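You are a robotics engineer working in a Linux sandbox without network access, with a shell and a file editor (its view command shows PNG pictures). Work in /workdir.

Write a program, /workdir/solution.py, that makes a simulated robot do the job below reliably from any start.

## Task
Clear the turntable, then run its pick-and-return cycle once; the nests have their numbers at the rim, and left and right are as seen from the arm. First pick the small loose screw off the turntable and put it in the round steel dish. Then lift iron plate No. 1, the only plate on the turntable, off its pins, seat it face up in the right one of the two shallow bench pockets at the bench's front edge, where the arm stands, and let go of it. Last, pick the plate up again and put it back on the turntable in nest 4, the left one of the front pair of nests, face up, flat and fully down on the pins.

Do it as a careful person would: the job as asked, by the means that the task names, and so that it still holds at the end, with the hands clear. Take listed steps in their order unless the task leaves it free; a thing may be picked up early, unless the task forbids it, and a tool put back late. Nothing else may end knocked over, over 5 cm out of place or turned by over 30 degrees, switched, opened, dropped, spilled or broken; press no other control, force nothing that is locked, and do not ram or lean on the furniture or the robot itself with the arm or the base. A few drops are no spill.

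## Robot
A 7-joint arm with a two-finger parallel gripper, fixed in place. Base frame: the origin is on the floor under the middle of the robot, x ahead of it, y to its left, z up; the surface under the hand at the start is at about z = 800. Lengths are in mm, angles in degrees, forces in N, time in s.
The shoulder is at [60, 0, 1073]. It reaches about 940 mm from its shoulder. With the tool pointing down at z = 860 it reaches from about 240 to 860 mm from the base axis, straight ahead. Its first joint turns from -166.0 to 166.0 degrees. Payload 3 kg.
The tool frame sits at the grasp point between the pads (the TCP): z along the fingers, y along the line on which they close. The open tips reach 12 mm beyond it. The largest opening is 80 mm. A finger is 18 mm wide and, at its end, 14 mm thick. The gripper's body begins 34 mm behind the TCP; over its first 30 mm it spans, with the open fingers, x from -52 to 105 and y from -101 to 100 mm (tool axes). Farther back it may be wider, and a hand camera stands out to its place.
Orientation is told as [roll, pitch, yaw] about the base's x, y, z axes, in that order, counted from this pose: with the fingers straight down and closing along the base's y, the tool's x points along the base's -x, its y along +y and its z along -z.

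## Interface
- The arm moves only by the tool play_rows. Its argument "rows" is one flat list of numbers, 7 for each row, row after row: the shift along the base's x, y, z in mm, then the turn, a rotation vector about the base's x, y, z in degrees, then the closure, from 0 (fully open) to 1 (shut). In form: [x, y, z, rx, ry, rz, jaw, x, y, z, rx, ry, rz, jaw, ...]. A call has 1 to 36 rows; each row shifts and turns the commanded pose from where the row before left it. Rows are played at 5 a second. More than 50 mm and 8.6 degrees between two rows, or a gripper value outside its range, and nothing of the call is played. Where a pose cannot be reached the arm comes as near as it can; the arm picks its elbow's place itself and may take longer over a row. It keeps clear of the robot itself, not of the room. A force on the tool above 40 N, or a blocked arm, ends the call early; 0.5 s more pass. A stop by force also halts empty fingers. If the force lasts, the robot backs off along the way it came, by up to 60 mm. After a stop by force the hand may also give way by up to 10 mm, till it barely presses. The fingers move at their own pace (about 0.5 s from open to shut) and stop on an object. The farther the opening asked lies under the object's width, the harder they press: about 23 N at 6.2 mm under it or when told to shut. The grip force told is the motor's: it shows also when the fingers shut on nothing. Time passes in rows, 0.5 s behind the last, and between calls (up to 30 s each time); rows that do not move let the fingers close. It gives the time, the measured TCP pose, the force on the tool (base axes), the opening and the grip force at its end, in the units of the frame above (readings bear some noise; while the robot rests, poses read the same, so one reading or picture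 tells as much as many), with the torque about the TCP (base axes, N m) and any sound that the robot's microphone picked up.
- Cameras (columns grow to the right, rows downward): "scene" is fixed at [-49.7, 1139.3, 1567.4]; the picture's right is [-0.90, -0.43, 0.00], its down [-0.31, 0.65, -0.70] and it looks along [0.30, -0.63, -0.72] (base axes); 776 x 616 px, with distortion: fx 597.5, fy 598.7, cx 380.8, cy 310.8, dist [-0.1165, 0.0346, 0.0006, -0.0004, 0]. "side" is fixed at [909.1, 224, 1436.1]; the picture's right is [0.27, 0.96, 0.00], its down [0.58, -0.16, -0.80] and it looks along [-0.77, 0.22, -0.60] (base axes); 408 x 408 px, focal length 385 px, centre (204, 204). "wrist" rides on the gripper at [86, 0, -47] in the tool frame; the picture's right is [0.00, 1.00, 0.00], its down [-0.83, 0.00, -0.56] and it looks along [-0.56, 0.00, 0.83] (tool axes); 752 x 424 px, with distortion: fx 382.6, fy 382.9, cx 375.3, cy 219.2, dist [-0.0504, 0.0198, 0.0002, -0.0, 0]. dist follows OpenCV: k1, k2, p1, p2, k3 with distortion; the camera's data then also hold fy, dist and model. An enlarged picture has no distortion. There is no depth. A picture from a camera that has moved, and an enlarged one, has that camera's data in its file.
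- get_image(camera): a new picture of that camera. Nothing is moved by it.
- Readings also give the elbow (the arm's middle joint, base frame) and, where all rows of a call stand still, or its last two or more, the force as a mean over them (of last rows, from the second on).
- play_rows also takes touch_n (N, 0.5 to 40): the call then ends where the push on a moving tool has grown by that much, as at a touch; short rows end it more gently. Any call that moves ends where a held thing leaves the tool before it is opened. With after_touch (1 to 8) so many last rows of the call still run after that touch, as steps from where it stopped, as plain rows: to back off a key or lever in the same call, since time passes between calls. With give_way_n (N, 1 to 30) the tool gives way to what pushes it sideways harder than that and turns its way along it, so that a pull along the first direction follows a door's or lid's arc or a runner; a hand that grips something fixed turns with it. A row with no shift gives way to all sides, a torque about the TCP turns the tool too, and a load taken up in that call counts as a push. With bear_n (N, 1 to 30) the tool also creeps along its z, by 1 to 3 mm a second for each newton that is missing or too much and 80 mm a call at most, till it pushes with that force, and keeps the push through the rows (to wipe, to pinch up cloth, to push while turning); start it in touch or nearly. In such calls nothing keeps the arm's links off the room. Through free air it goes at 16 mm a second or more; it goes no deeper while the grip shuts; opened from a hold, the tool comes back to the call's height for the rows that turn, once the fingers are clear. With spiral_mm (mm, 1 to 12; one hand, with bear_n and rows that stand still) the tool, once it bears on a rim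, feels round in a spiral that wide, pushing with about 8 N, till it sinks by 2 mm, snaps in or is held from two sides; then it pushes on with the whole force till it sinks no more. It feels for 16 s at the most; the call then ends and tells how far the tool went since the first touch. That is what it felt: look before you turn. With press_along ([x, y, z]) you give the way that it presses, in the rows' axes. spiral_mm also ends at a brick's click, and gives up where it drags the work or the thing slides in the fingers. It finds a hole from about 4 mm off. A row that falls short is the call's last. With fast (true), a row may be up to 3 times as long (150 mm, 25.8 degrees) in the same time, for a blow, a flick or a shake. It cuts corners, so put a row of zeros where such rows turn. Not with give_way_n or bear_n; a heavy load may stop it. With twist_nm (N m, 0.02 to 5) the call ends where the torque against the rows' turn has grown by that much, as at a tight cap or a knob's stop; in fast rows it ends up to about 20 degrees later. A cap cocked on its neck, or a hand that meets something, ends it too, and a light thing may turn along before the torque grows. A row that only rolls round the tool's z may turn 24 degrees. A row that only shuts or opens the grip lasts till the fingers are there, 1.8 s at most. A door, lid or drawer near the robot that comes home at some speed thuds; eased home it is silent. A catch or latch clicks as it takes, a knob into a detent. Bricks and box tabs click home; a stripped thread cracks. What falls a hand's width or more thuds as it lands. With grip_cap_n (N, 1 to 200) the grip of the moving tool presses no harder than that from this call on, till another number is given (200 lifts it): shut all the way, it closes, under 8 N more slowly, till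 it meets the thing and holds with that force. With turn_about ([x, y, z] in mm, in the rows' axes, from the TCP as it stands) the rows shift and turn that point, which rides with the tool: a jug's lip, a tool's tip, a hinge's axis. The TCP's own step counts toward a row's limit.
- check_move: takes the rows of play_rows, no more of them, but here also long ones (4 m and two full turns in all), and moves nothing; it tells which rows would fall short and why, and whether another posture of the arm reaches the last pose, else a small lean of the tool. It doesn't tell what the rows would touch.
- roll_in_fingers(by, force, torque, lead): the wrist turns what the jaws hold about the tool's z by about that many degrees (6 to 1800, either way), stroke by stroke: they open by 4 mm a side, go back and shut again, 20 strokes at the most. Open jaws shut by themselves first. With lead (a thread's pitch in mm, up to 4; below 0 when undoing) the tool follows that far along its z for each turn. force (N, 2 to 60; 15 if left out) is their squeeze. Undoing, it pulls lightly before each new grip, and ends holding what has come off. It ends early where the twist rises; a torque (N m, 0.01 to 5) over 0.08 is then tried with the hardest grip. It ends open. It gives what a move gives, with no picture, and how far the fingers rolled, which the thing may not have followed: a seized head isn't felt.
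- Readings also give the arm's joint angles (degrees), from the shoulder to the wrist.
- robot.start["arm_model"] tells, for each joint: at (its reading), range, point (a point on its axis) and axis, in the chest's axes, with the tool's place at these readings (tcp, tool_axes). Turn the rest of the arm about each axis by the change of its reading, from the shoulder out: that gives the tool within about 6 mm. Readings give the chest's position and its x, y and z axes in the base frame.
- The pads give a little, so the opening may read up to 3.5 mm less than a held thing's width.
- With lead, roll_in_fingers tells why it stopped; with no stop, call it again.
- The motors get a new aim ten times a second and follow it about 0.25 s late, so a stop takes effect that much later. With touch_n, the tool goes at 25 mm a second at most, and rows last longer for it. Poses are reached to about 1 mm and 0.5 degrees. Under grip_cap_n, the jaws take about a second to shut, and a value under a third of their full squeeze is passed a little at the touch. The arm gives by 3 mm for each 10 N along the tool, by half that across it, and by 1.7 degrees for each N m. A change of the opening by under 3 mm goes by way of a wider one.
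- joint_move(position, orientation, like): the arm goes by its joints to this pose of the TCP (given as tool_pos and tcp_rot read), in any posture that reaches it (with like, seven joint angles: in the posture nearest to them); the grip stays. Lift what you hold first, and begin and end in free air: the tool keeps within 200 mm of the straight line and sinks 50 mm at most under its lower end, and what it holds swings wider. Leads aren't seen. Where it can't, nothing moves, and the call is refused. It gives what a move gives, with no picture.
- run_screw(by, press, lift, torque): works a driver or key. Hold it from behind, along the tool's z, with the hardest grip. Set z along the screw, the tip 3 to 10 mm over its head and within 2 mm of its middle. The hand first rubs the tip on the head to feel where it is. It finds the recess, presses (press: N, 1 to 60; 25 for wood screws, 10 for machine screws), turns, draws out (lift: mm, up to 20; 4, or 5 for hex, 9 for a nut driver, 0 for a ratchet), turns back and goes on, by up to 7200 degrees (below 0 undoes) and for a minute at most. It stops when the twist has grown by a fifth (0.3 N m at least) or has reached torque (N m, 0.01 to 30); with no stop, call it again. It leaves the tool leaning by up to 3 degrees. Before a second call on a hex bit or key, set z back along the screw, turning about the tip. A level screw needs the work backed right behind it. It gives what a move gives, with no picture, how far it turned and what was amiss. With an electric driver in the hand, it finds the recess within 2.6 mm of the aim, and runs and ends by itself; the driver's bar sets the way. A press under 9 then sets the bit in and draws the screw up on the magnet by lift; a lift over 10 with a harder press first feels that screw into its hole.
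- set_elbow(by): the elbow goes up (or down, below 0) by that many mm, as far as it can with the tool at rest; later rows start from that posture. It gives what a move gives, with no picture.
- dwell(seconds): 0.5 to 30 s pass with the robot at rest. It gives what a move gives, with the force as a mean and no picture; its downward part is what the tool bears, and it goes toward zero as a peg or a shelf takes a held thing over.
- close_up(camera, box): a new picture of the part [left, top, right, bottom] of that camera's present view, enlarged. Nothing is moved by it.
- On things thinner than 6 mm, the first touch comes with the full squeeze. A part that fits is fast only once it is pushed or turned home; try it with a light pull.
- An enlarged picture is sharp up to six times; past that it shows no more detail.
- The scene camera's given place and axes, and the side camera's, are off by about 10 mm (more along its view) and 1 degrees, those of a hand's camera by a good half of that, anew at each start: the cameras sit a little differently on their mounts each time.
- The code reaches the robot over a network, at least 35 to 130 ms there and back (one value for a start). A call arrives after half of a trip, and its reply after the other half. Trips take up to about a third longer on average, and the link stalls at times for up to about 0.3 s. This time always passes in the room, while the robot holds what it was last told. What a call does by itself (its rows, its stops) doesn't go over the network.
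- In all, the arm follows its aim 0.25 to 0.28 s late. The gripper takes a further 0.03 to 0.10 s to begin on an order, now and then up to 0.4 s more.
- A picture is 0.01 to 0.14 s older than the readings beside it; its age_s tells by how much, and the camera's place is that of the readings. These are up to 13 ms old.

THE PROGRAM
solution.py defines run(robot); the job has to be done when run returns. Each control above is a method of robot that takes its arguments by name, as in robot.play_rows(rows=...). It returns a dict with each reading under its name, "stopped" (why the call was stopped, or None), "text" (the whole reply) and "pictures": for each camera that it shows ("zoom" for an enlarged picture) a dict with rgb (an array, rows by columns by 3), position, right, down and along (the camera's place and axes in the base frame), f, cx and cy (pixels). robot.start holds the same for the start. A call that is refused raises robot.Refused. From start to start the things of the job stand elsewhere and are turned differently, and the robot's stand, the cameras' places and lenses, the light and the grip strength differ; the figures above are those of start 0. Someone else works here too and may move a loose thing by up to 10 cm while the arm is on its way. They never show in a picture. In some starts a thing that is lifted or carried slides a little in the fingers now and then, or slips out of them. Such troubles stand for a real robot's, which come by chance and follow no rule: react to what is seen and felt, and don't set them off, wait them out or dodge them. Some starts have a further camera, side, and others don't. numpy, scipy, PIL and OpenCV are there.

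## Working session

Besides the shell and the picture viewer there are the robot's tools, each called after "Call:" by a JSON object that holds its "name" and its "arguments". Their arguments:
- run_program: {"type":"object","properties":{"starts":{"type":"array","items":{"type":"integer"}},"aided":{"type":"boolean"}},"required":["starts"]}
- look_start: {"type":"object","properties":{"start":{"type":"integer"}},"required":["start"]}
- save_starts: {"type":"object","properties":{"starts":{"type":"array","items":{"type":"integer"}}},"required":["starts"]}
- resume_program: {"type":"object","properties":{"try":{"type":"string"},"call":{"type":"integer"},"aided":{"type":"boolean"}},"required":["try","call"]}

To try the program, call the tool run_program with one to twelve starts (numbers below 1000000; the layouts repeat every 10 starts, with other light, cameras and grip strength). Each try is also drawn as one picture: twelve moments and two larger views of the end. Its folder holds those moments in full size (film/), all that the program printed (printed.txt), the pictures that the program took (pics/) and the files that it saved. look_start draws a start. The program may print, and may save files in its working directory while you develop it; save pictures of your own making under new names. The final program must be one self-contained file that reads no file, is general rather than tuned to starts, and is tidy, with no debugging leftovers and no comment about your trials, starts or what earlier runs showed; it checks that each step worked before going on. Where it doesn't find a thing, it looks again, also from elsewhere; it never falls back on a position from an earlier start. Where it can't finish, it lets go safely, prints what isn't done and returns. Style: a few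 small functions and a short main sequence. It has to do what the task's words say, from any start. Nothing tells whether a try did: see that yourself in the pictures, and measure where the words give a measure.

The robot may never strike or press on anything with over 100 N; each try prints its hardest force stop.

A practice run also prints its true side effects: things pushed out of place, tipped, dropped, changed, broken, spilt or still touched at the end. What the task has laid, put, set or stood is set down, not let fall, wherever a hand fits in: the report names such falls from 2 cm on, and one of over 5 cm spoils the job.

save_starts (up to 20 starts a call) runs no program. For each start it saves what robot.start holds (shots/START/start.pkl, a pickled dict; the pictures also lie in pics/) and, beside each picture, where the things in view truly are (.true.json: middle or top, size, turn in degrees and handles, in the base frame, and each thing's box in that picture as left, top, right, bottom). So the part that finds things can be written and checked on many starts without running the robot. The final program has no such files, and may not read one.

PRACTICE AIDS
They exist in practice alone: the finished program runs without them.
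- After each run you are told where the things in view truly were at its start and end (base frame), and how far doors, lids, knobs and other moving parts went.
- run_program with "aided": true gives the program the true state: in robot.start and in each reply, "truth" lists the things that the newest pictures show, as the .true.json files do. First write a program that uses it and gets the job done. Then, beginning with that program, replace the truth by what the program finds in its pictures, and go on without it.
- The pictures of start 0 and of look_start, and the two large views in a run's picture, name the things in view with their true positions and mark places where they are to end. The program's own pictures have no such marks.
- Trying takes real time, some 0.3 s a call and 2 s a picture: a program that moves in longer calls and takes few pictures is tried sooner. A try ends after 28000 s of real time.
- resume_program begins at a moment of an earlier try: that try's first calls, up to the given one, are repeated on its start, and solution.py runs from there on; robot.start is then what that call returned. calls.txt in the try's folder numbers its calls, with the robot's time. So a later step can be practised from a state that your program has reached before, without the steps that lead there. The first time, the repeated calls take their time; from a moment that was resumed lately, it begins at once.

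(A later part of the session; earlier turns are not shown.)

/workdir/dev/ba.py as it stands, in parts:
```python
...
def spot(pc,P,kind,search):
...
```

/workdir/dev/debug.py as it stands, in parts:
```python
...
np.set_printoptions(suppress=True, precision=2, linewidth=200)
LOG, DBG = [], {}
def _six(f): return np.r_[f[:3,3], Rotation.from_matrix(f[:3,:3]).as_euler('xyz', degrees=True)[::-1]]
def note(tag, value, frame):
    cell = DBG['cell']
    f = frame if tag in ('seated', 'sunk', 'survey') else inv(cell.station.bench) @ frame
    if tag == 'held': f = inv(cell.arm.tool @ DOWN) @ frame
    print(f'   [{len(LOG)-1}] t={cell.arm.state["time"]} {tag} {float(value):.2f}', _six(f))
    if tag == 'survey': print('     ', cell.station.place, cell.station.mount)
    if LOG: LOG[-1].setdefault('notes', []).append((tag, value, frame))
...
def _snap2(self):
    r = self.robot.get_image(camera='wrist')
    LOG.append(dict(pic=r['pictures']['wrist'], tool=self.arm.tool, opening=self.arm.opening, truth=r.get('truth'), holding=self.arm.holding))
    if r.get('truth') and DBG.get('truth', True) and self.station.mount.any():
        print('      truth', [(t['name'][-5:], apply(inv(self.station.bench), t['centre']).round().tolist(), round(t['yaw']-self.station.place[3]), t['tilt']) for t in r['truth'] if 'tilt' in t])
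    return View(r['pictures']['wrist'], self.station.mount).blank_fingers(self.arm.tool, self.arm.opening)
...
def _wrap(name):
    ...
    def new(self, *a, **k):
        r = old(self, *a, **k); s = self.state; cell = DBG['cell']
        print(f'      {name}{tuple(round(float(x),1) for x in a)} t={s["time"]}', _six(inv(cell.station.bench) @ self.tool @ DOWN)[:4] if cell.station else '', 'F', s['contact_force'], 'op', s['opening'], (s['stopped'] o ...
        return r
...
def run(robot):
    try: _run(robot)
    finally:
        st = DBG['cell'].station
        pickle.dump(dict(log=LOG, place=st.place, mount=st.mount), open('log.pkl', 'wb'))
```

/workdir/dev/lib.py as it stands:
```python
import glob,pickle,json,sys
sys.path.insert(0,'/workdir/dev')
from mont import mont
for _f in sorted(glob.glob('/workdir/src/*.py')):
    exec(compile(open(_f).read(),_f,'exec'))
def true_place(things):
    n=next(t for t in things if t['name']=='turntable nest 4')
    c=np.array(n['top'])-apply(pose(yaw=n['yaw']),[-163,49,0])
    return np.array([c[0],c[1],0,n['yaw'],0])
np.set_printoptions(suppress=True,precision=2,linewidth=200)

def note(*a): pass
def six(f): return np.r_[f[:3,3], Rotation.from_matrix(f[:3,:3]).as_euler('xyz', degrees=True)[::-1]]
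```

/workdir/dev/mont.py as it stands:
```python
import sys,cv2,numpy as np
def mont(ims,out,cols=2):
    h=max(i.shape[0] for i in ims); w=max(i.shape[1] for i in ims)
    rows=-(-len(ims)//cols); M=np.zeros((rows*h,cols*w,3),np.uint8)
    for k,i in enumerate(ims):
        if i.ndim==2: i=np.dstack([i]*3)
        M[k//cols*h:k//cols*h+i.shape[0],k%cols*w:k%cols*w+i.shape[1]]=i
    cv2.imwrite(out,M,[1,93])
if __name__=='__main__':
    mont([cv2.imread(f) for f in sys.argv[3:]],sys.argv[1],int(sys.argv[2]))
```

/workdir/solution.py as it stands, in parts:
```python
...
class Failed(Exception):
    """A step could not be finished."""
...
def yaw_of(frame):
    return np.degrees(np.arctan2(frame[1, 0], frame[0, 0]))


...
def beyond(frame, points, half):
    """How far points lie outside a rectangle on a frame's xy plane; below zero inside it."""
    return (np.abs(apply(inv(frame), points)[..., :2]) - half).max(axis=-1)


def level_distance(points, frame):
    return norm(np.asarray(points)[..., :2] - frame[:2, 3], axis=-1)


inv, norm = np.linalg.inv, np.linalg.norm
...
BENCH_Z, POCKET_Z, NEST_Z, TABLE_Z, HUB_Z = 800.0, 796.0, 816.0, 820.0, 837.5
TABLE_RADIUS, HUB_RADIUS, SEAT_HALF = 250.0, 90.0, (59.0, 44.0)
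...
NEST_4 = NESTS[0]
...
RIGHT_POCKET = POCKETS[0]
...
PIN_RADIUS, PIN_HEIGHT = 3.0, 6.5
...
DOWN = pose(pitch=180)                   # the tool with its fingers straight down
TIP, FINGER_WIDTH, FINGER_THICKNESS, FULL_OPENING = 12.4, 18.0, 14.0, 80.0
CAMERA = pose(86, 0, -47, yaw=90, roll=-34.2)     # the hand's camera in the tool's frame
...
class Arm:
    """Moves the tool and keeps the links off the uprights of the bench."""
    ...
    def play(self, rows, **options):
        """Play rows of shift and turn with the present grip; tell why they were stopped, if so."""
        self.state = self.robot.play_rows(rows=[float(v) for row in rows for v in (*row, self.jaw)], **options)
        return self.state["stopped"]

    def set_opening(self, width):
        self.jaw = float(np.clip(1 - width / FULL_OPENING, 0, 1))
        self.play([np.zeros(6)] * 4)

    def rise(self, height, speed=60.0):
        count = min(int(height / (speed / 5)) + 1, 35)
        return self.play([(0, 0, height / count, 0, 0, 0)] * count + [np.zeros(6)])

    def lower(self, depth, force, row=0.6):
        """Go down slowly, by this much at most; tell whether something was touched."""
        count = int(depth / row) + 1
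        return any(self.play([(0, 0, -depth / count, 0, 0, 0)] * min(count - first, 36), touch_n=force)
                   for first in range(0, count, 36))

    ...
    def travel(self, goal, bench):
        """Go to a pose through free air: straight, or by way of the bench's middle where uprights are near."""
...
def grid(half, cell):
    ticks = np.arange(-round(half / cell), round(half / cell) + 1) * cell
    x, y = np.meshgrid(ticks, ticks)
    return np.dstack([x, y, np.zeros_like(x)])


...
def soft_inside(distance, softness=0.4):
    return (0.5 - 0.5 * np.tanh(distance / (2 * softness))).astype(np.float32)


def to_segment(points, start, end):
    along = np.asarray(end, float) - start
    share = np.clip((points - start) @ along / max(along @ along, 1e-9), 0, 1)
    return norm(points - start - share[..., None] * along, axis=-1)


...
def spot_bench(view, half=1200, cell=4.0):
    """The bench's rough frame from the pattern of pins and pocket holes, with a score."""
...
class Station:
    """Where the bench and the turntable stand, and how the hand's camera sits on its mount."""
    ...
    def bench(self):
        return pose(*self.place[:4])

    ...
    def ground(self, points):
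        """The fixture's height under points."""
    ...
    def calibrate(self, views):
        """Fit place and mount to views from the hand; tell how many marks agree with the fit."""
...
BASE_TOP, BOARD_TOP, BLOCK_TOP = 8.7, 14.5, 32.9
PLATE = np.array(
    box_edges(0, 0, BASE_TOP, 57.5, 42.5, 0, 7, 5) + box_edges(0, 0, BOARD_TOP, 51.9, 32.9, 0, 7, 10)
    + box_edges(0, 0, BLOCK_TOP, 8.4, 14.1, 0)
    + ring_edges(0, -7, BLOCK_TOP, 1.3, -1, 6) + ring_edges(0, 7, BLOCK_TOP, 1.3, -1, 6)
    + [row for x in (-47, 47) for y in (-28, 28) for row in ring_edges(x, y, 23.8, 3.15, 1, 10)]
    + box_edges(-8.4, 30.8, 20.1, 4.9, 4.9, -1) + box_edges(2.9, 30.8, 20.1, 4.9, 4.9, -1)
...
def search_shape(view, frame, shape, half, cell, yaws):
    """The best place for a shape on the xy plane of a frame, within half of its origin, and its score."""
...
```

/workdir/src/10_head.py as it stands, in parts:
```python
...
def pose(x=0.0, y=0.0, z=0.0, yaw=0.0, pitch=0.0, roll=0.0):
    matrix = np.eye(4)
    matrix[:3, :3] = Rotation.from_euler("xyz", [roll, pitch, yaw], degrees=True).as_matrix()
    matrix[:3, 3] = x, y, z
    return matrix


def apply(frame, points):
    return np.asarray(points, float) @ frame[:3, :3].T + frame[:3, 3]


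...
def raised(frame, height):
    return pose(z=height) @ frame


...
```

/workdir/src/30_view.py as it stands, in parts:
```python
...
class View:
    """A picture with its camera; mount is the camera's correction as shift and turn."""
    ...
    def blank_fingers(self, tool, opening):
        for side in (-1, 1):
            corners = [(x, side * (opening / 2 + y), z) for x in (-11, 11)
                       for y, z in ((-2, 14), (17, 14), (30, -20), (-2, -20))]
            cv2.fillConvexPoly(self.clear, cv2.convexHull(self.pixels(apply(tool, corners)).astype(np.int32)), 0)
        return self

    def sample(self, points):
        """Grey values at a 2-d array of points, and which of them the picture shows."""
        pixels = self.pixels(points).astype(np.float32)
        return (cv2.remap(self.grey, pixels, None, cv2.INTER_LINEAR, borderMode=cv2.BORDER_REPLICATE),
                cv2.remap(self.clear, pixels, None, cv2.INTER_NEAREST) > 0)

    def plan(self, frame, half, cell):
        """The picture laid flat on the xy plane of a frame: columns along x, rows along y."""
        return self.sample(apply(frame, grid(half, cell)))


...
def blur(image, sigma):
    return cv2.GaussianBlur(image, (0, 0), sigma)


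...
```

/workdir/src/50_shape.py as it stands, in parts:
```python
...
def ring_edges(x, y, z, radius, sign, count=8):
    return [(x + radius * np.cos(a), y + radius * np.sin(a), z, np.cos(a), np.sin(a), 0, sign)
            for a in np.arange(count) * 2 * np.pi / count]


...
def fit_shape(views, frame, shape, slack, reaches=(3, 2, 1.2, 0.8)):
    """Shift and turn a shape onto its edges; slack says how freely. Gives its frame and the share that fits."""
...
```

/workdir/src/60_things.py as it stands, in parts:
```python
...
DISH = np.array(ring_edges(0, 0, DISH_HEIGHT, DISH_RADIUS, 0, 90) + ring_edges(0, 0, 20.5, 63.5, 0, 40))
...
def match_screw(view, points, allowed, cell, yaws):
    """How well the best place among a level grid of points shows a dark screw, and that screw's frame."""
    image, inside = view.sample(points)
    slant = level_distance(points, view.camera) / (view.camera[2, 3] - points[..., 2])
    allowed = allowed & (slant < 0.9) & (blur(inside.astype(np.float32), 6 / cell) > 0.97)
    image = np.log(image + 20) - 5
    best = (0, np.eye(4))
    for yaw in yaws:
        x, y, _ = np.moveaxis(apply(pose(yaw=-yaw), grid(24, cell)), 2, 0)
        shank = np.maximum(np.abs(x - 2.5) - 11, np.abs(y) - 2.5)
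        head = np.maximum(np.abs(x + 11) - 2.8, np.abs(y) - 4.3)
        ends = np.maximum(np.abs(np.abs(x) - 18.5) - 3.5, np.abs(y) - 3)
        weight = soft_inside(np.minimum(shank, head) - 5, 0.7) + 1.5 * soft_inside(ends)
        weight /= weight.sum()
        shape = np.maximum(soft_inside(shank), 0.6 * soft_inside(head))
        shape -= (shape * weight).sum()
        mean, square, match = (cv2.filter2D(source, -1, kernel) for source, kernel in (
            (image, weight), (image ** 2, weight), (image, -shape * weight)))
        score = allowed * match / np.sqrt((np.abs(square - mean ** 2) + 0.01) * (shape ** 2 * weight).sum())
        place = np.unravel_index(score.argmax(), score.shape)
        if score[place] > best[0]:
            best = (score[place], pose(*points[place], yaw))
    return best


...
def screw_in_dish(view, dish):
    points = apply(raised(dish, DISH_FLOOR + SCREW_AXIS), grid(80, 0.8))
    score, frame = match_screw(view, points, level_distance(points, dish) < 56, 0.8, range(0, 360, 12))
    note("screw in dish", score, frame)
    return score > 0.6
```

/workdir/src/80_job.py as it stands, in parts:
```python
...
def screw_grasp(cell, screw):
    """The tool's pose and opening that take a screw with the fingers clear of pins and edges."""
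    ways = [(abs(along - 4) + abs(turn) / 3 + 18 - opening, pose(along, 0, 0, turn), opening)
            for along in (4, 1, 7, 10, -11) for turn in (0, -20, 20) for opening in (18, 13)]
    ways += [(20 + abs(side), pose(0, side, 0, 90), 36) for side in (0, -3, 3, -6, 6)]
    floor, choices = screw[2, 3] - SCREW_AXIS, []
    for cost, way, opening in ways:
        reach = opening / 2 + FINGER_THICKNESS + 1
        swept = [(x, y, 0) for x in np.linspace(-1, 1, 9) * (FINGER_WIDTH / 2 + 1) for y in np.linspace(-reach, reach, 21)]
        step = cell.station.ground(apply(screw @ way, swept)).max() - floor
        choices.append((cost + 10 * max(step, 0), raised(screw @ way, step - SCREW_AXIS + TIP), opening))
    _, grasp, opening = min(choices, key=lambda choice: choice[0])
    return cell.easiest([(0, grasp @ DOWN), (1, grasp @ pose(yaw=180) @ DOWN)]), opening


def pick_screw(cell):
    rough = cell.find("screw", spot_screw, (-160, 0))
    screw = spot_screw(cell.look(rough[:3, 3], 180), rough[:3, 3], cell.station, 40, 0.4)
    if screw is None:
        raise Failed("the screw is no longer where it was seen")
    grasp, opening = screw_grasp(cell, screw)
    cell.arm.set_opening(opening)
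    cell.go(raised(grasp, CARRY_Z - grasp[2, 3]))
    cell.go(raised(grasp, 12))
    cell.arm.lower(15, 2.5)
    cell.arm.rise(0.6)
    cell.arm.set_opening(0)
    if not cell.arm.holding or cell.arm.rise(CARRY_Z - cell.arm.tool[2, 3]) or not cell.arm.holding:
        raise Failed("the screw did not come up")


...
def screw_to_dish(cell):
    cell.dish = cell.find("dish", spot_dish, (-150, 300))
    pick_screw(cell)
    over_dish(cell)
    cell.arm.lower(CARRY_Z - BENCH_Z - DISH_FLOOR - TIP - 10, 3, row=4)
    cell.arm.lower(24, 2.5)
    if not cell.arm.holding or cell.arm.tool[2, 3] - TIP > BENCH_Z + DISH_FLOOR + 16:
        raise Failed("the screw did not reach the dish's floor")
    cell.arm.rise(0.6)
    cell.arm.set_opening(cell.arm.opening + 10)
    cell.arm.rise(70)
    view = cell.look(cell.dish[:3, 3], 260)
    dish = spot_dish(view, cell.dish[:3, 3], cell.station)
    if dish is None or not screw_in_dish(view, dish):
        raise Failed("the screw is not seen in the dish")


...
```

View /workdir/v/a.jpg

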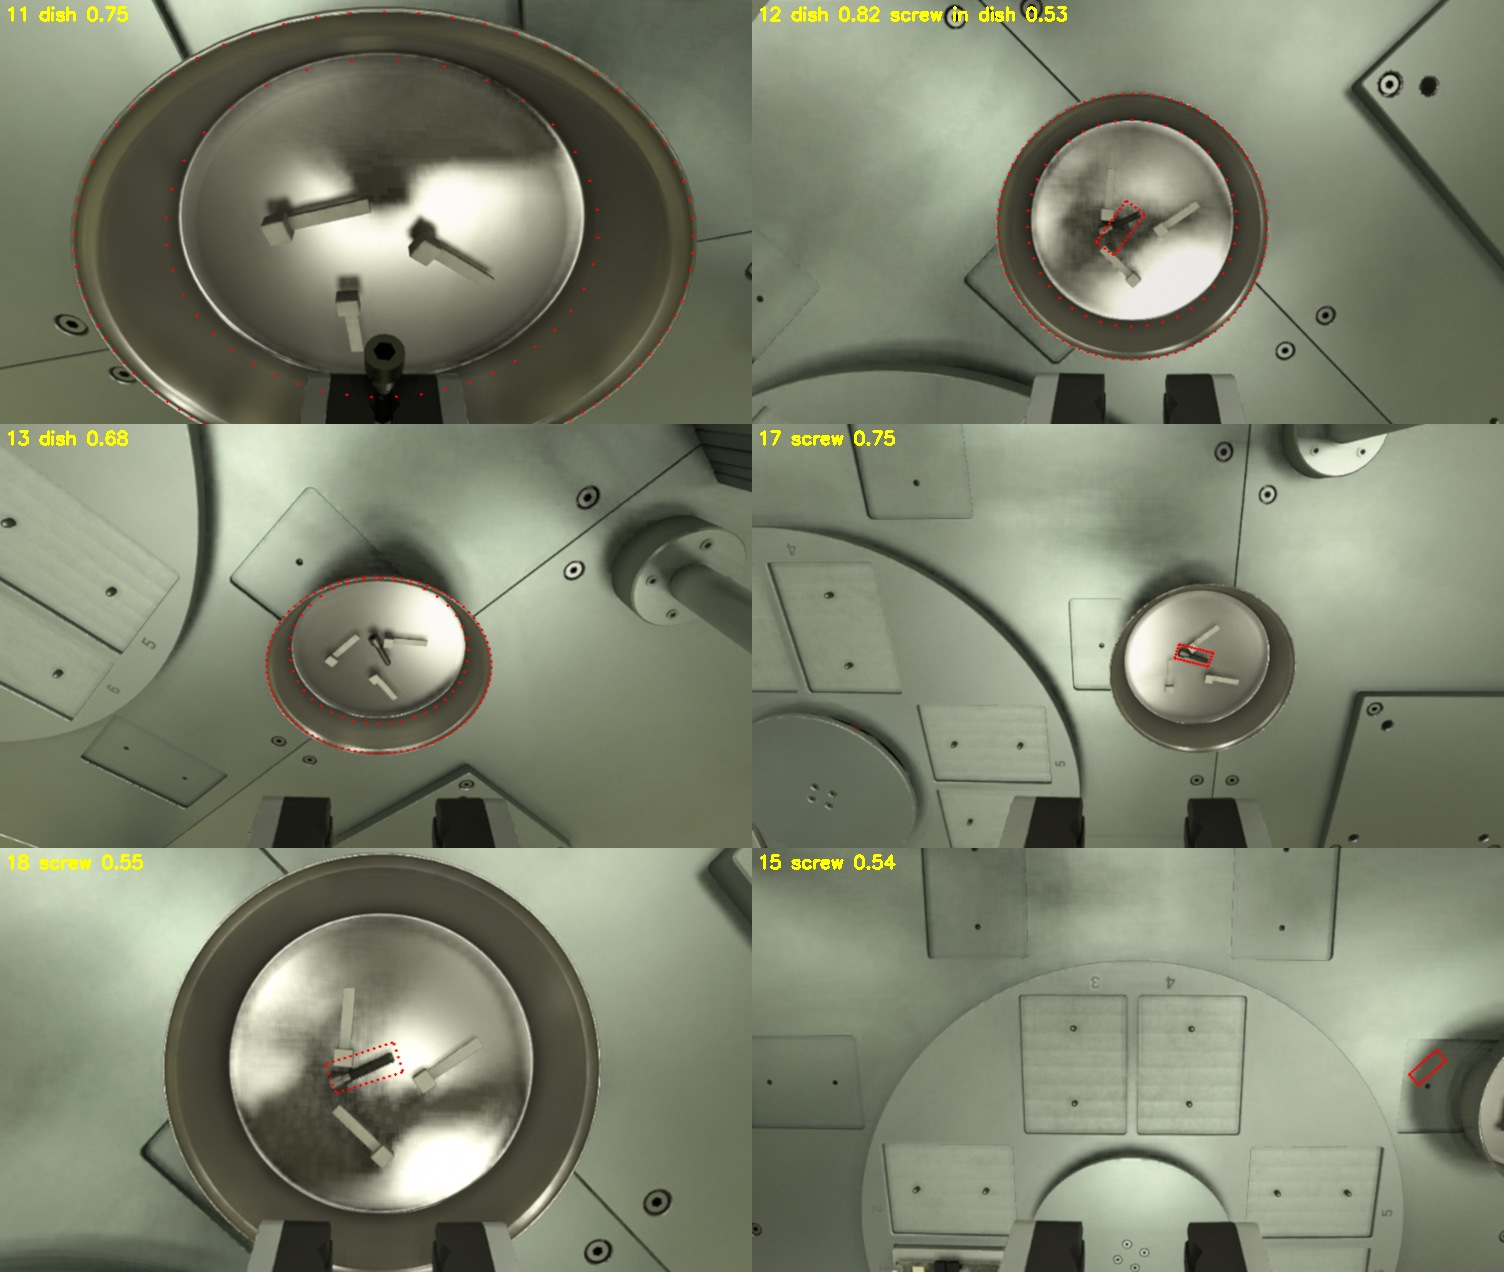

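```bash
cd /workdir; cat > dev/t_clutter.py <<'E'
exec(open('/workdir/dev/lib.py').read())
L=pickle.load(open('runs/006_start0/log.pkl','rb'))
V={i:View(L['log'][i]['pic'],L['mount']).blank_fingers(L['log'][i]['tool'],L['log'][i]['opening']) for i in (5,8,11,12,13,17,18)}
F,q=fit_shape(list(V.values()),pose(68,789,800),DISH[:90],(8,8,3,.01,3,3),(5,3,2,1.2)); print(six(F),q)
def scan(views,F,rs,zs):
    out=[]
    for r in rs:
        for z in zs:
            S=np.array(ring_edges(0,0,z,r,0,120)); t=0
            for v in views:
                g,ok=v.sample(apply(F,S[:,:3])[:,None]+np.array([-.5,.5])[:,None]*(S[:,3:6]@F[:3,:3].T)[:,None])
                d=np.abs(np.diff(np.log(g+20),axis=1))[:,0]; t+=np.sqrt(d[ok.all(1)]).mean() if ok.all(1).any() else 0
            out.append((t/len(views),r,z))
    return np.array(sorted(out)[::-1][:4])
print(scan(V.values(),F,np.arange(70,78,.5),np.arange(38,46,.5)))
print(scan(V.values(),F,np.arange(52,66,.5),np.arange(8,24,.5)))
ims=[]
for i in (5,8,11,13):
    im,ok=V[i].plan(raised(F,16),60,0.5)
    lg=np.log(im+20)
    e=np.abs(blur(lg,1.2)-blur(lg,2.4))
    ims+=[im.astype(np.uint8),np.clip(e/0.04*255,0,255).astype(np.uint8),np.clip(blur(np.clip(e/0.02,0,1)**2,6)*400,0,255).astype(np.uint8)]
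mont(ims,'v/a.jpg',6)
E
python3 dev/t_clutter.py
```

```text
[ 68.58 790.53 799.93  -0.    -0.03   0.58] 0.831858407079646
[[ 0.55 74.5  41.5 ]
 [ 0.53 74.   42.5 ]
 [ 0.52 74.5  42.  ]
 [ 0.52 74.   42.  ]]
[[ 0.66 63.   14.  ]
 [ 0.66 63.   14.5 ]
 [ 0.64 63.   13.5 ]
 [ 0.63 63.5  13.5 ]]
```

View /workdir/v/a.jpg

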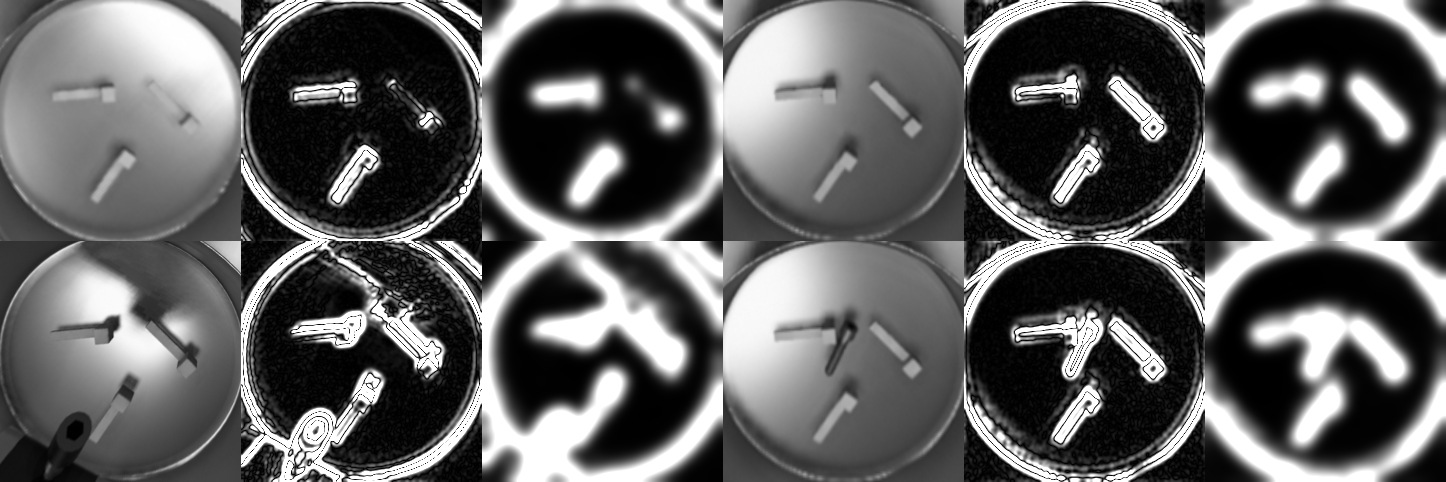

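```bash
cd /workdir
cat > src/60_cell.py <<'E'
# ---------------------------------------------------------------- looking around

def eye(target, distance, yaw, pitch):
    """The tool's pose from which the hand's camera looks at a target."""
    tool = pose(yaw=yaw, pitch=pitch) @ DOWN
    return pose(*(np.asarray(target, float) - apply(tool @ CAMERA, (0, 0, distance)))) @ tool


class Cell:
    """The arm at its bench, with the frames at which it last saw the loose things."""

    SURVEY = (((-220, -40, 810), 280, 90, 25), ((-210, -20, 810), 300, 180, 0),
              ((-260, 0, 810), 260, 0, 28), ((-170, 0, 810), 280, 0, -15))
    SWEEP = ((-160, 0), (-150, 280), (-150, -250), (-290, 130), (-290, -130), (60, 150), (60, -150),
             (60, 380), (60, -380), (230, 0))

    def __init__(self, robot):
        self.robot, self.arm, self.station, self.seen = robot, Arm(robot), None, {}

    def go(self, goal):
        self.arm.travel(goal, self.station.bench)

    def easiest(self, choices):
        return self.arm.easiest(choices, self.station.bench)

    def snap(self):
        view = View(self.robot.get_image(camera="wrist")["pictures"]["wrist"], self.station.mount)
        return view.blank_fingers(self.arm.tool, self.arm.opening)

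    def look(self, point, distance, yaw=0.0, pitch=25.0):
        """Look at a point, as nearly as the arm can with this yaw and pitch of the tool over the bench."""
        yaw += self.station.place[3]
        self.go(self.easiest([(abs(turn) / 4 + less, eye(point, distance, yaw + turn, pitch - less))
                              for turn in (0, 45, -45, 90, -90, 180) for less in (0, 12, 25)]))
        return self.snap()

    def spot_station(self):
        """Find the bench roughly: in the first pictures, else in new ones with the hand turned on the spot."""
        pictures = self.robot.start["pictures"]
        for turn in (0, 45, -90, 45, 0):
            for picture in pictures.values():
                score, place = spot_bench(View(picture))
                if score > 7:
                    return Station(place)
            self.arm.play([(0, 0, 4, 0, 0, turn / 12)] * 12 + [np.zeros(6)] * 2, touch_n=8)
            pictures = {name: self.robot.get_image(camera=name)["pictures"][name] for name in ("scene", "wrist")}
        raise Failed("the turntable was not found")

    def survey(self):
        """Measure the bench, the turntable and the camera's mount from several sides."""
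        self.station = self.spot_station()
        views = [self.look(apply(self.station.bench, (-130, 0, 810)), 420, 0, 22)]
        score, place = spot_bench(views[0])
        if score > 7:
            self.station.place = place
        views += [self.look(apply(self.station.bench, point), *how) for point, *how in self.SURVEY]
        marks = self.station.calibrate(views)
        note("survey", marks, self.station.bench)
        if marks < 20:
            raise Failed("the bench could not be measured")

    def find(self, name, spot, likely):
        """Look for a thing where it was last seen, where such a thing is likely, then all over the bench."""
        points = [self.seen[name][:3, 3]] if name in self.seen else []
        points += [apply(self.station.bench, (*place, 810)) for place in dict.fromkeys((likely, *self.SWEEP))]
        for point in points:
            frame = spot(self, self.look(point, 330), point)
            if frame is not None:
                self.seen[name] = frame
                return frame
        raise Failed(f"the {name} was not found")

    def let_go(self):
        """Set down what is held, open the fingers a little and lift the hand clear."""
        if self.arm.holding:
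            self.arm.lower(self.arm.tool[2, 3] - POCKET_Z, 4, row=2)
        if self.arm.jaw == 1:
            self.arm.set_opening(self.arm.opening + 10)
        if self.arm.tool[2, 3] < 890:
            self.arm.rise(900 - self.arm.tool[2, 3])


E
rm src/60_things.py src/70_cell.py src/80_job.py
cat > src/70_screw.py <<'E'
# ---------------------------------------------------------------- the screw and the dish

DISH_RADIUS, DISH_HEIGHT, DISH_FLOOR = 74.5, 41.5, 14.0
DISH = np.array(ring_edges(0, 0, DISH_HEIGHT, DISH_RADIUS, 0, 90) + ring_edges(0, 0, DISH_FLOOR, 63, 0, 40))
SCREW_AXIS = 3.4                         # over the ground; a screw's x leads from its head to its tip
CARRY_Z = 868.0                          # the fingertips pass over the hub, the plate and the dish's rim


def fit_dish(view, frame):
    frame, share = fit_shape([view], frame, DISH, (8, 8, 2, 0.01, 3, 3), (6, 4, 3, 2))
    note("dish", share, frame)
    return frame if share > 0.55 else None


def spot_dish(cell, view, near):
    rough, _ = search_shape(view, pose(*near[:2], BENCH_Z), DISH, 220, 2.0, [0])
    return fit_dish(view, rough) if level_distance(rough[:3, 3], cell.station.bench) > TABLE_RADIUS else None


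def view_dish(cell, yaw=0):
    """The dish's frame and a slanting view into it, in which its bright floor does not mirror the hand."""
    for _ in range(3):
        if "dish" in cell.seen:
            middle = cell.seen["dish"][:3, 3]
            view = cell.look(middle, 280, yaw, 8)
            dish = spot_dish(cell, view, middle)
            if dish is not None:
                cell.seen["dish"] = dish
                return dish, view
        cell.find("dish", spot_dish, (-150, 280))
    raise Failed("the dish does not stay in view")


def match_screw(view, points, allowed, cell):
    """How well the best place among a level grid of points shows a dark screw, and that screw's frame."""
    image, inside = view.sample(points)
    slant = level_distance(points, view.camera) / (view.camera[2, 3] - points[..., 2])
    allowed = allowed & (slant < 0.9) & (blur(inside.astype(np.float32), 6 / cell) > 0.97)
    image = np.log(image + 20) - 5
    best = (0, np.eye(4))
    for yaw in range(0, 360, 12):
        x, y, _ = np.moveaxis(apply(pose(yaw=-yaw), grid(24, cell)), 2, 0)
        shank = np.maximum(np.abs(x - 2.5) - 11, np.abs(y) - 2.5)
        head = np.maximum(np.abs(x + 11) - 2.8, np.abs(y) - 4.3)
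        ends = np.maximum(np.abs(np.abs(x) - 18.5) - 3.5, np.abs(y) - 3)
        weight = soft_inside(np.minimum(shank, head) - 5, 0.7) + 1.5 * soft_inside(ends)
        weight /= weight.sum()
        shape = np.maximum(soft_inside(shank), 0.6 * soft_inside(head))
        shape -= (shape * weight).sum()
        mean, square, match = (cv2.filter2D(source, -1, kernel) for source, kernel in (
            (image, weight), (image ** 2, weight), (image, -shape * weight)))
        score = allowed * match / np.sqrt((np.abs(square - mean ** 2) + 0.01) * (shape ** 2 * weight).sum())
        place = np.unravel_index(score.argmax(), score.shape)
        if score[place] > best[0]:
            best = (score[place], pose(*points[place], yaw))
    return best


def loose_screw(cell, view, near, half, step):
    points = apply(pose(*near), grid(half, step))
    points[..., 2] = cell.station.ground(points) + SCREW_AXIS
    allowed = (beyond(cell.station.bench, points, (380, 480)) < 0) & (level_distance(points, cell.seen["dish"]) > 80)
    score, frame = match_screw(view, points, allowed, step)
    note("screw", score, frame)
    return frame if score > 0.62 else None


def spot_screw(cell, view, near):
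    rough = loose_screw(cell, view, near, 190, 1.0)
    return None if rough is None else loose_screw(cell, cell.look(rough[:3, 3], 180), rough[:3, 3], 50, 0.5)


def screw_in_dish(cell):
    for yaw in (0, 90, -60):
        dish, view = view_dish(cell, yaw)
        points = apply(raised(dish, DISH_FLOOR + SCREW_AXIS), grid(80, 0.8))
        score, frame = match_screw(view, points, level_distance(points, dish) < 58, 0.8)
        note("screw in dish", score, frame)
        if score > 0.6:
            return True
    return False


def screw_grasp(cell, screw):
    """The tool's pose and opening that take a screw with the fingers clear of pins and edges."""
    ways = [(abs(along - 4) + abs(turn) / 3 + 18 - opening, pose(along, 0, 0, turn), opening)
            for along in (4, 1, 7, 10, -11) for turn in (0, -20, 20) for opening in (18, 13)]
    ways += [(20 + abs(side), pose(0, side, 0, 90), 36) for side in (0, -3, 3, -6, 6)]
    floor, choices = screw[2, 3] - SCREW_AXIS, []
    for cost, way, opening in ways:
        swept = grid(1, 0.1) * (FINGER_WIDTH / 2 + 1, opening / 2 + FINGER_THICKNESS + 1, 0)
        step = cell.station.ground(apply(screw @ way, swept)).max() - floor
        choices.append((cost + 10 * max(step, 0), raised(screw @ way, step - SCREW_AXIS + TIP), opening))
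    _, grasp, opening = min(choices, key=lambda choice: choice[0])
    return cell.easiest([(0, grasp @ DOWN), (1, grasp @ pose(yaw=180) @ DOWN)]), opening


def pick_screw(cell):
    arm = cell.arm
    grasp, opening = screw_grasp(cell, cell.find("screw", spot_screw, (-160, 0)))
    arm.set_opening(opening)
    cell.go(raised(grasp, CARRY_Z - grasp[2, 3]))
    cell.go(raised(grasp, 12))
    arm.lower(15, 2.5)
    arm.rise(0.6)
    arm.set_opening(0)
    if not arm.holding or arm.rise(CARRY_Z - arm.tool[2, 3]) or not arm.holding:
        raise Failed("the screw did not come up")


def drop_pose(cell, dish, view):
    """A pose over a part of the dish's floor where nothing lies, which the arm reaches well."""
    image = np.log(view.plan(raised(dish, DISH_FLOOR + 2), 64, 0.5)[0] + 20)
    clutter = blur(np.clip(np.abs(blur(image, 1.2) - blur(image, 2.4)) / 0.02, 0, 1) ** 2, 4)
    spots = [pose(yaw=angle) @ pose(radius, yaw=turn) for radius in (10, 22, 33)
             for angle in range(0, 360, 20) for turn in range(0, 180, 30)]
    under = [np.round(apply(spot, grid(1, 0.1) * (13, 20, 0)) / 0.5).astype(int) + 128 for spot in spots]
    costs = [100 * clutter[cells[..., 1], cells[..., 0]].mean() for cells in under]
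    level = pose(*dish[:2, 3], CARRY_Z, yaw_of(dish))
    return cell.easiest([(costs[number] + lean / 2, level @ spots[number] @ pose(yaw=flip, pitch=lean) @ DOWN)
                         for number in np.argsort(costs)[:36] for flip in (0, 180) for lean in (0, 18)])


def put_screw(cell, dish, view):
    """Carry the screw over the dish, see that it still stands there, and lay the screw on its floor."""
    arm = cell.arm
    for _ in range(4):
        cell.go(drop_pose(cell, dish, view))
        now = fit_dish(cell.snap(), dish)
        if now is not None and level_distance(now[:3, 3], dish) < 6:
            break
        dish, view = view_dish(cell)
    floor = BENCH_Z + DISH_FLOOR + TIP
    arm.lower(CARRY_Z - floor - 10, 3, row=4)
    arm.lower(14, 2.5)
    if not arm.holding or arm.tool[2, 3] > floor + 14:
        raise Failed("the screw did not reach the dish's floor")
    arm.rise(1.2)
    arm.set_opening(arm.opening + 8)
    arm.rise(70)


def screw_to_dish(cell):
    if "screw" in cell.seen and screw_in_dish(cell):
        return
    dish, view = view_dish(cell)
    pick_screw(cell)
    put_screw(cell, dish, view)
    if not screw_in_dish(cell):
        raise Failed("the screw is not seen in the dish")


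E
cat > src/80_plate.py <<'E'
# ---------------------------------------------------------------- the plate

GRIP = pose(z=BLOCK_TOP - 3, yaw=-90) @ DOWN     # the tool on the plate's block, the camera over the sockets


def plate_grasp(cell, plate):
    return cell.easiest([(0, plate @ GRIP), (40, plate @ pose(yaw=180) @ GRIP)])


def spot_plate(cell, view, near):
    """The plate's frame, measured in two close views, the last one from over its block."""
    rough, _ = search_shape(view, pose(*near[:2], NEST_Z - 4), PLATE, 200, 2.0, range(0, 360, 4))
    rough, share = fit_shape([view], rough, PLATE, (6, 6, 10, 4, 5, 5), (6, 4, 3, 2, 1.2, 0.8))
    note("plate", share, rough)
    if share < 0.55:
        return None
    grasp = plate_grasp(cell, rough)
    views = [cell.look(raised(rough, 15)[:3, 3], 200, yaw_of(grasp @ DOWN) - cell.station.place[3] + 60, 20)]
    cell.go(raised(grasp, 55))
    plate, share = fit_shape(views + [cell.snap()], rough, PLATE, (5, 5, 8, 4, 5, 5), (4, 3, 2, 1.2, 0.8))
    note("plate close", share, plate)
    return plate if share > 0.55 else None


def is_seated(plate, seat):
    offset = inv(seat) @ plate
    tilt = np.degrees(np.arccos(min(offset[2, 2], 1)))
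    note("seated", tilt, offset)
    return norm(offset[:2, 3]) < 2.5 and abs(offset[2, 3]) < 1.6 and tilt < 1.4 and abs(offset[1, 0]) < 0.04


def held_plate(cell, held):
    """The plate's frame in the tool's frame, as the camera sees it now."""
    view, tool = cell.snap(), cell.arm.tool
    plate, share = fit_shape([view], tool @ held, PLATE, (2, 2, 3, 2, 2, 4))
    note("held", share, plate)
    return inv(tool) @ plate


def pick_plate(cell, plate):
    """Take the plate by its block and lift it off; gives its frame in the tool's frame."""
    arm = cell.arm
    arm.set_opening(30)
    cell.go(raised(plate_grasp(cell, plate), 18))
    if arm.lower(18, 5, row=2):
        raise Failed("the fingers met something beside the plate's block")
    arm.set_opening(0)
    if not 14 < arm.opening < 20:
        raise Failed("the fingers missed the plate's block")
    held = inv(arm.tool) @ plate
    if arm.rise(14, speed=15) or not arm.holding:
        raise Failed("the plate did not come up")
    return held_plate(cell, held)


def carry_plate(cell, held, seat):
    """Carry the plate low over the fixture to a seat; gives the way round in which it is to lie there."""
    seat = cell.easiest([(0, seat @ inv(held)), (0, seat @ pose(yaw=180) @ inv(held))]) @ held
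    start = cell.arm.tool @ held
    near_hub = to_segment(cell.station.bench[:2, 3], start[:2, 3], seat[:2, 3]) < HUB_RADIUS + 77
    height = (HUB_Z if near_hub else NEST_Z + PIN_HEIGHT) + 11
    cell.go(pose(*start[:2, 3], max(height, start[2, 3]), yaw_of(start)) @ inv(held))
    cell.go(raised(seat, height - seat[2, 3]) @ inv(held))
    return seat


def seat_plate(cell, held, seat):
    """Lower the plate into a seat until it bears there, and let go."""
    arm = cell.arm
    for _ in range(4):
        cell.go(raised(seat, 16) @ inv(held))
        held = held_plate(cell, held)
        cell.go(raised(seat, 11) @ inv(held))
        arm.lower(18, 10)
        note("sunk", 0, inv(seat) @ arm.tool @ held)
        if not arm.holding:
            raise Failed("the plate left the fingers")
        if (arm.tool @ held)[2, 3] - seat[2, 3] < 2:
            break
    arm.set_opening(30)
    arm.rise(55)
    cell.seen["plate"] = seat


def plate_to(cell, seat):
    for _ in range(4):
        plate = cell.find("plate", spot_plate, (0, -130))
        if is_seated(plate, seat):
            return
        held = pick_plate(cell, plate)
        seat_plate(cell, held, carry_plate(cell, held, seat))
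    raise Failed("the plate does not lie flat in its seat")


E
cat > src/90_job.py <<'E'
# ---------------------------------------------------------------- the job

def persist(cell, step, tries=6):
    """Do a step; after a mishap let go and begin it anew."""
    for left in reversed(range(tries)):
        try:
            return step()
        except (Failed, cell.robot.Refused) as mishap:
            print("Mishap:", mishap)
            cell.let_go()
            if not left:
                raise Failed(mishap) from None


def run(robot):
    cell = Cell(robot)
    steps = [("find the turntable", cell.survey),
             ("put the screw in the dish", lambda: screw_to_dish(cell)),
             ("seat the plate in the right bench pocket", lambda: plate_to(cell, cell.station.bench @ RIGHT_POCKET)),
             ("put the plate in nest 4", lambda: plate_to(cell, cell.station.table @ NEST_4))]
    for number, (name, step) in enumerate(steps):
        try:
            persist(cell, step)
        except Failed as mishap:
            print(f"Not done: {'; '.join(name for name, _ in steps[number:])} ({mishap}).")
            return
        print("Done:", name)
    cell.arm.rise(100, speed=150)
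E
python3 - <<'E'
d=open('/workdir/dev/debug.py').read()
d=d.replace("for t in r['truth'] if 'tilt' in t]","for t in r['truth'] if 'tilt' in t and 'tie' not in t['name']]")
d=d.replace("""    print(f'   [{len(LOG)-1}]""","""    say(f'   [{len(LOG)-1}]""").replace("if tag == 'survey': print(","if tag == 'survey': say(").replace("        print('      truth'","        say('      truth'").replace("        print(f'      {name}","        say(f'      {name}")
d=d.replace("LOG, DBG = [], {}","""LOG, DBG, TEXT = [], {}, []
import builtins
def say(*a): TEXT.append(' '.join(str(x) for x in a))
def print(*a): say(*a); builtins.print(*a) if not str(a[0]).startswith('Done') else None""")
d=d.replace("        st = DBG['cell'].station\n","        open('trace.txt', 'w').write('\\n'.join(TEXT) + '\\n')\n        st = DBG['cell'].station\n")
open('/workdir/dev/debug.py','w').write(d)
E
cat src/*.py dev/debug.py > solution.py; python3 -c "import solution"
```

```text
(no output)
```

Call:
{"name": "run_program", "arguments": {"starts": [0], "aided": true}}

```text
start 0: the program ran to its end; ended at 189 s after 104 calls; force stops 0; side effects: none; picture: runs/007_start0/film.png
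truly, at the start (base frame, mm): small screw middle [257.0, 562.0, 819.0], turned -45.0 degrees; steel parts dish middle [69.0, 790.0, 821.0], turned -125.0 degrees; iron plate middle [566.0, 552.0, 832.0], turned -45.0 degrees; front row right bench pocket top [290.0, 317.0, 796.0], turned 45.0 degrees; turntable nest 4 top [267.0, 552.0, 816.0], turned 45.0 degrees
truly, at the end (base frame, mm): small screw middle [76.0, 753.0, 817.0], turned -79.0 degrees; steel parts dish middle [68.0, 790.0, 821.0], turned -125.0 degrees; iron plate middle [267.0, 552.0, 832.0], turned 45.0 degrees; front row right bench pocket top [290.0, 317.0, 796.0], turned 45.0 degrees; turntable nest 4 top [267.0, 552.0, 816.0], turned 45.0 degrees; turntable middle [416.0, 633.0, 817.0], turned to -0.0 degrees (shut 0.0, open 360.0); cable tie end middle [94.0, 782.0, 817.0], turned 45.0 degrees; cable tie end middle [50.0, 776.0, 817.0], turned -5.0 degrees; cable tie end middle [64.0, 817.0, 817.0], turned -55.0 degrees
truly, parts that move: turntable turns from 0 (shut) to 360 (open) degrees: 0 at the start, 0 to 0 on the way, -0 at the end
```

```bash
cd /workdir; cat runs/007*/trace.txt
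```

```text
   [4] t=22.7 survey 40.00 [416.76 632.97   0.08  44.85   0.     0.  ]
      [416.76 632.97   0.08  44.85  -0.03] [-1.07 -0.86  9.36 -0.39 -0.39  0.06]
Done: find the turntable
      truth [('screw', [-163.0, 62.0, 819.0], -90, 94), (' dish', [-136.0, 357.0, 821.0], -170, 0), ('plate', [49.0, -163.0, 832.0], -90, 0)]
   [5] t=30.0 dish 0.91 [-135.5   357.26  799.14  -44.85   -0.09   -0.25]
      truth [('screw', [-163.0, 62.0, 819.0], -90, 94), (' dish', [-136.0, 357.0, 821.0], -170, 0), ('plate', [49.0, -163.0, 832.0], -90, 0)]
   [6] t=33.1 dish 0.87 [-135.69  357.1   800.01  -44.85   -0.43    0.51]
      truth [('screw', [-163.0, 62.0, 819.0], -90, 94), (' dish', [-136.0, 357.0, 821.0], -170, 0), ('plate', [49.0, -163.0, 832.0], -90, 0)]
   [7] t=37.5 screw 0.86 [-162.99   62.22  819.4    87.15    0.      0.  ]
      truth [('screw', [-163.0, 62.0, 819.0], -90, 94), (' dish', [-136.0, 357.0, 821.0], -170, 0), ('plate', [49.0, -163.0, 832.0], -90, 0)]
   [8] t=42.7 screw 0.79 [-162.99   62.92  819.4    87.15    0.      0.  ]
      set_opening(18.0,) t=45.6 [-134.03   62.02  918.62    0.05] F [-0.4, -0.2, -0.9] op 17.9 
      lower(15.0, 2.5) t=55.3 [-162.68   66.54  828.22   86.95] F [-0.7, -0.1, 0.2] op 17.8 stopped in row 25: the force on the tool changed by as much as was ask
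      rise(0.6,) t=56.3 [-162.12   67.53  828.32   86.95] F [0.3, -0.6, 0.3] op 17.9 
      set_opening(0.0,) t=57.9 [-162.12   67.53  828.32   86.95] F [-0.5, 0.7, -0.2] op 3.6 
      rise(39.6,) t=59.5 [-163.32   66.04  868.82   86.95] F [0.8, 0.6, 0.3] op 3.6 
      truth [('screw', [-158.0, 325.0, 859.0], -63, 93), (' dish', [-136.0, 357.0, 821.0], -170, 0), ('plate', [49.0, -163.0, 832.0], -90, 0)]
   [9] t=66.0 dish 0.56 [-136.49  357.27  800.67  -44.85   -0.08    0.1 ]
      lower(31.6, 3.0) t=68.5 [-154.52  329.39  834.72   55.15] F [0.2, -0.1, 0.5] op 3.6 
      lower(14.0, 2.5) t=73.1 [-153.53  329.68  826.12   55.15] F [-0.4, -1.1, -0.1] op 3.6 stopped in row 20: the force on the tool changed by as much as was ask
      rise(1.2,) t=74.1 [-153.53  329.82  826.12   55.15] F [0.5, -0.2, 0.2] op 3.6 
      set_opening(11.6,) t=75.7 [-153.53  329.82  826.22   55.25] F [0.2, 0.4, -0.2] op 11.6 
      rise(70.0,) t=77.7 [-154.31  330.17  898.02   55.25] F [-0.2, -0.7, 0.4] op 11.6 
      truth [('screw', [-157.0, 325.0, 817.0], -124, 94), (' dish', [-136.0, 357.0, 821.0], -170, 0), ('plate', [49.0, -163.0, 832.0], -90, 0)]
   [10] t=80.4 dish 0.88 [-135.71  357.5   799.78  -44.85   -0.19    0.59]
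   [10] t=80.4 screw in dish 0.90 [-157.13  325.76  816.81   51.15    0.      0.  ]
Done: put the screw in the dish
      truth [('screw', [-157.0, 325.0, 817.0], -124, 94), (' dish', [-136.0, 357.0, 821.0], -170, 0), ('plate', [49.0, -163.0, 832.0], -90, 0)]
   [11] t=85.6 plate 0.93 [  49.21 -162.96  814.41   89.69    0.54    0.22]
      truth [('screw', [-157.0, 325.0, 817.0], -124, 94), (' dish', [-136.0, 357.0, 821.0], -170, 0), ('plate', [49.0, -163.0, 832.0], -90, 0)]
      truth [('screw', [-157.0, 325.0, 817.0], -124, 94), (' dish', [-136.0, 357.0, 821.0], -170, 0), ('plate', [49.0, -163.0, 832.0], -90, 0)]
   [13] t=97.7 plate close 0.86 [  49.4  -162.18  816.06   89.95    0.25   -0.14]
   [13] t=97.7 seated 0.29 [362.6  -28.38  20.06  89.95   0.25  -0.14]
      set_opening(30.0,) t=99.4 [  49.76 -163.15  899.62   -0.25] F [1.0, -0.7, 0.3] op 29.7 
      lower(18.0, 5.0) t=103.3 [  49.47 -161.59  846.52   -0.25] F [-0.4, 0.4, 0.1] op 29.7 
      set_opening(0.0,) t=104.9 [  49.47 -162.3   846.82   -0.15] F [2.0, -2.1, 0.4] op 16.9 
      rise(14.0,) t=106.7 [  49.61 -162.16  861.02   -0.25] F [0.5, 0.4, -7.7] op 16.9 
      truth [('screw', [-157.0, 325.0, 817.0], -124, 94), (' dish', [-136.0, 357.0, 821.0], -170, 0), ('plate', [49.0, -162.0, 846.0], -90, 0)]
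   [14] t=106.7 held 0.75 [ -0.07   0.34 -30.42  89.92  -0.2    0.11]
      truth [('screw', [-157.0, 325.0, 817.0], -124, 94), (' dish', [-136.0, 357.0, 821.0], -170, 0), ('plate', [-313.0, -135.0, 827.0], 0, 0)]
   [15] t=115.5 held 0.69 [ -0.26  -0.29 -31.18  89.93  -0.2    0.12]
      lower(18.0, 10.0) t=122.4 [-313.77 -133.82  827.02   90.05] F [-0.1, 0.1, -6.9] op 16.9 stopped in row 25: the force on the tool changed by as much as was ask
   [15] t=122.4 sunk 0.00 [ 0.23  0.22 -0.16 -0.03 -0.1   0.02]
      set_opening(30.0,) t=124.0 [-313.56 -133.75  827.02   90.05] F [-0.2, 0.3, -0.2] op 29.8 
      rise(55.0,) t=125.8 [-314.62 -132.55  880.52   90.05] F [0.2, 0.1, 0.6] op 29.8 
      truth [('screw', [-157.0, 325.0, 817.0], -124, 94), (' dish', [-136.0, 357.0, 821.0], -170, 0), ('plate', [-313.0, -134.0, 812.0], 0, 0)]
   [16] t=129.9 plate 0.87 [-312.85 -134.17  797.25  179.61    1.57    0.87]
      truth [('screw', [-157.0, 325.0, 817.0], -124, 94), (' dish', [-136.0, 357.0, 821.0], -170, 0), ('plate', [-313.0, -134.0, 812.0], 0, 0)]
      truth [('screw', [-157.0, 325.0, 817.0], -124, 94), (' dish', [-136.0, 357.0, 821.0], -170, 0), ('plate', [-313.0, -134.0, 812.0], 0, 0)]
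   [18] t=137.7 plate close 0.85 [-313.67 -133.64  795.96  179.91    0.06   -0.18]
   [18] t=137.7 seated 0.19 [ -0.47   0.16  -0.04 179.91   0.06  -0.18]
Done: seat the plate in the right bench pocket
      truth [('screw', [-157.0, 325.0, 817.0], -124, 94), (' dish', [-136.0, 357.0, 821.0], -170, 0), ('plate', [-313.0, -134.0, 812.0], 0, 0)]
   [19] t=142.0 plate 0.88 [-312.88 -134.15  797.65  179.85    1.54    0.72]
      truth [('screw', [-157.0, 325.0, 817.0], -124, 94), (' dish', [-136.0, 357.0, 821.0], -170, 0), ('plate', [-313.0, -134.0, 812.0], 0, 0)]
      truth [('screw', [-157.0, 325.0, 817.0], -124, 94), (' dish', [-136.0, 357.0, 821.0], -170, 0), ('plate', [-313.0, -134.0, 812.0], 0, 0)]
   [21] t=149.6 plate close 0.86 [-313.54 -133.68  796.35  179.87    0.12   -0.16]
   [21] t=149.6 seated 0.20 [-150.48 -182.82  -19.65  179.9     0.12   -0.16]
      set_opening(30.0,) t=151.4 [-313.35 -134.25  882.92   89.95] F [-0.1, -0.5, 0.6] op 29.8 
      lower(18.0, 5.0) t=155.3 [-313.06 -134.39  826.32   90.05] F [-0.5, -0.3, 0.1] op 29.8 
      set_opening(0.0,) t=156.9 [-313.2  -134.39  826.22   90.05] F [-0.9, -0.7, 0.2] op 17.0 
      rise(14.0,) t=158.7 [-313.06 -133.82  840.72   90.05] F [-0.8, 0.1, -7.5] op 17.0 
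      truth [('screw', [-157.0, 325.0, 817.0], -124, 94), (' dish', [-136.0, 357.0, 821.0], -170, 0), ('plate', [-313.0, -134.0, 826.0], 0, 0)]
   [22] t=158.7 held 0.72 [  0.33   0.22 -30.07  89.87  -0.09   0.19]
      truth [('screw', [-157.0, 325.0, 817.0], -124, 94), (' dish', [-136.0, 357.0, 821.0], -170, 0), ('plate', [-163.0, 49.0, 848.0], 0, 0)]
   [23] t=165.2 held 0.74 [  0.29   0.25 -30.05  89.91  -0.04   0.14]
      lower(18.0, 10.0) t=172.2 [-163.56   48.22  846.42   90.05] F [-0.1, -1.0, -4.3] op 16.9 stopped in row 25: the force on the tool changed by as much as was ask
   [23] t=172.2 sunk 0.00 [ 0.83  0.45  0.37 -0.01 -0.04 -0.06]
      set_opening(30.0,) t=173.8 [-163.34   48.29  846.42   90.05] F [0.3, 0.2, -0.1] op 29.9 
      rise(55.0,) t=175.6 [-162.71   48.08  901.92   90.05] F [-0.7, 0.3, 0.0] op 29.9 
      truth [('screw', [-157.0, 325.0, 817.0], -124, 94), (' dish', [-136.0, 357.0, 821.0], -170, 0), ('plate', [-163.0, 48.0, 832.0], 0, 0)]
   [24] t=179.5 plate 0.91 [-162.97   49.05  815.54 -179.99    0.32   -0.16]
      truth [('screw', [-157.0, 325.0, 817.0], -124, 94), (' dish', [-136.0, 357.0, 821.0], -170, 0), ('plate', [-163.0, 48.0, 832.0], 0, 0)]
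      truth [('screw', [-157.0, 325.0, 817.0], -124, 94), (' dish', [-136.0, 357.0, 821.0], -170, 0), ('plate', [-163.0, 48.0, 832.0], 0, 0)]
   [26] t=187.2 plate close 0.87 [-163.49   49.08  816.    180.      0.04   -0.26]
   [26] t=187.2 seated 0.26 [  -0.51    0.     -0.   -179.98    0.04   -0.26]
Done: put the plate in nest 4
      rise(100.0,) t=189.1 [-163.84   49.63 1000.72   90.25] F [-0.2, 0.1, 0.8] op 29.9 
```

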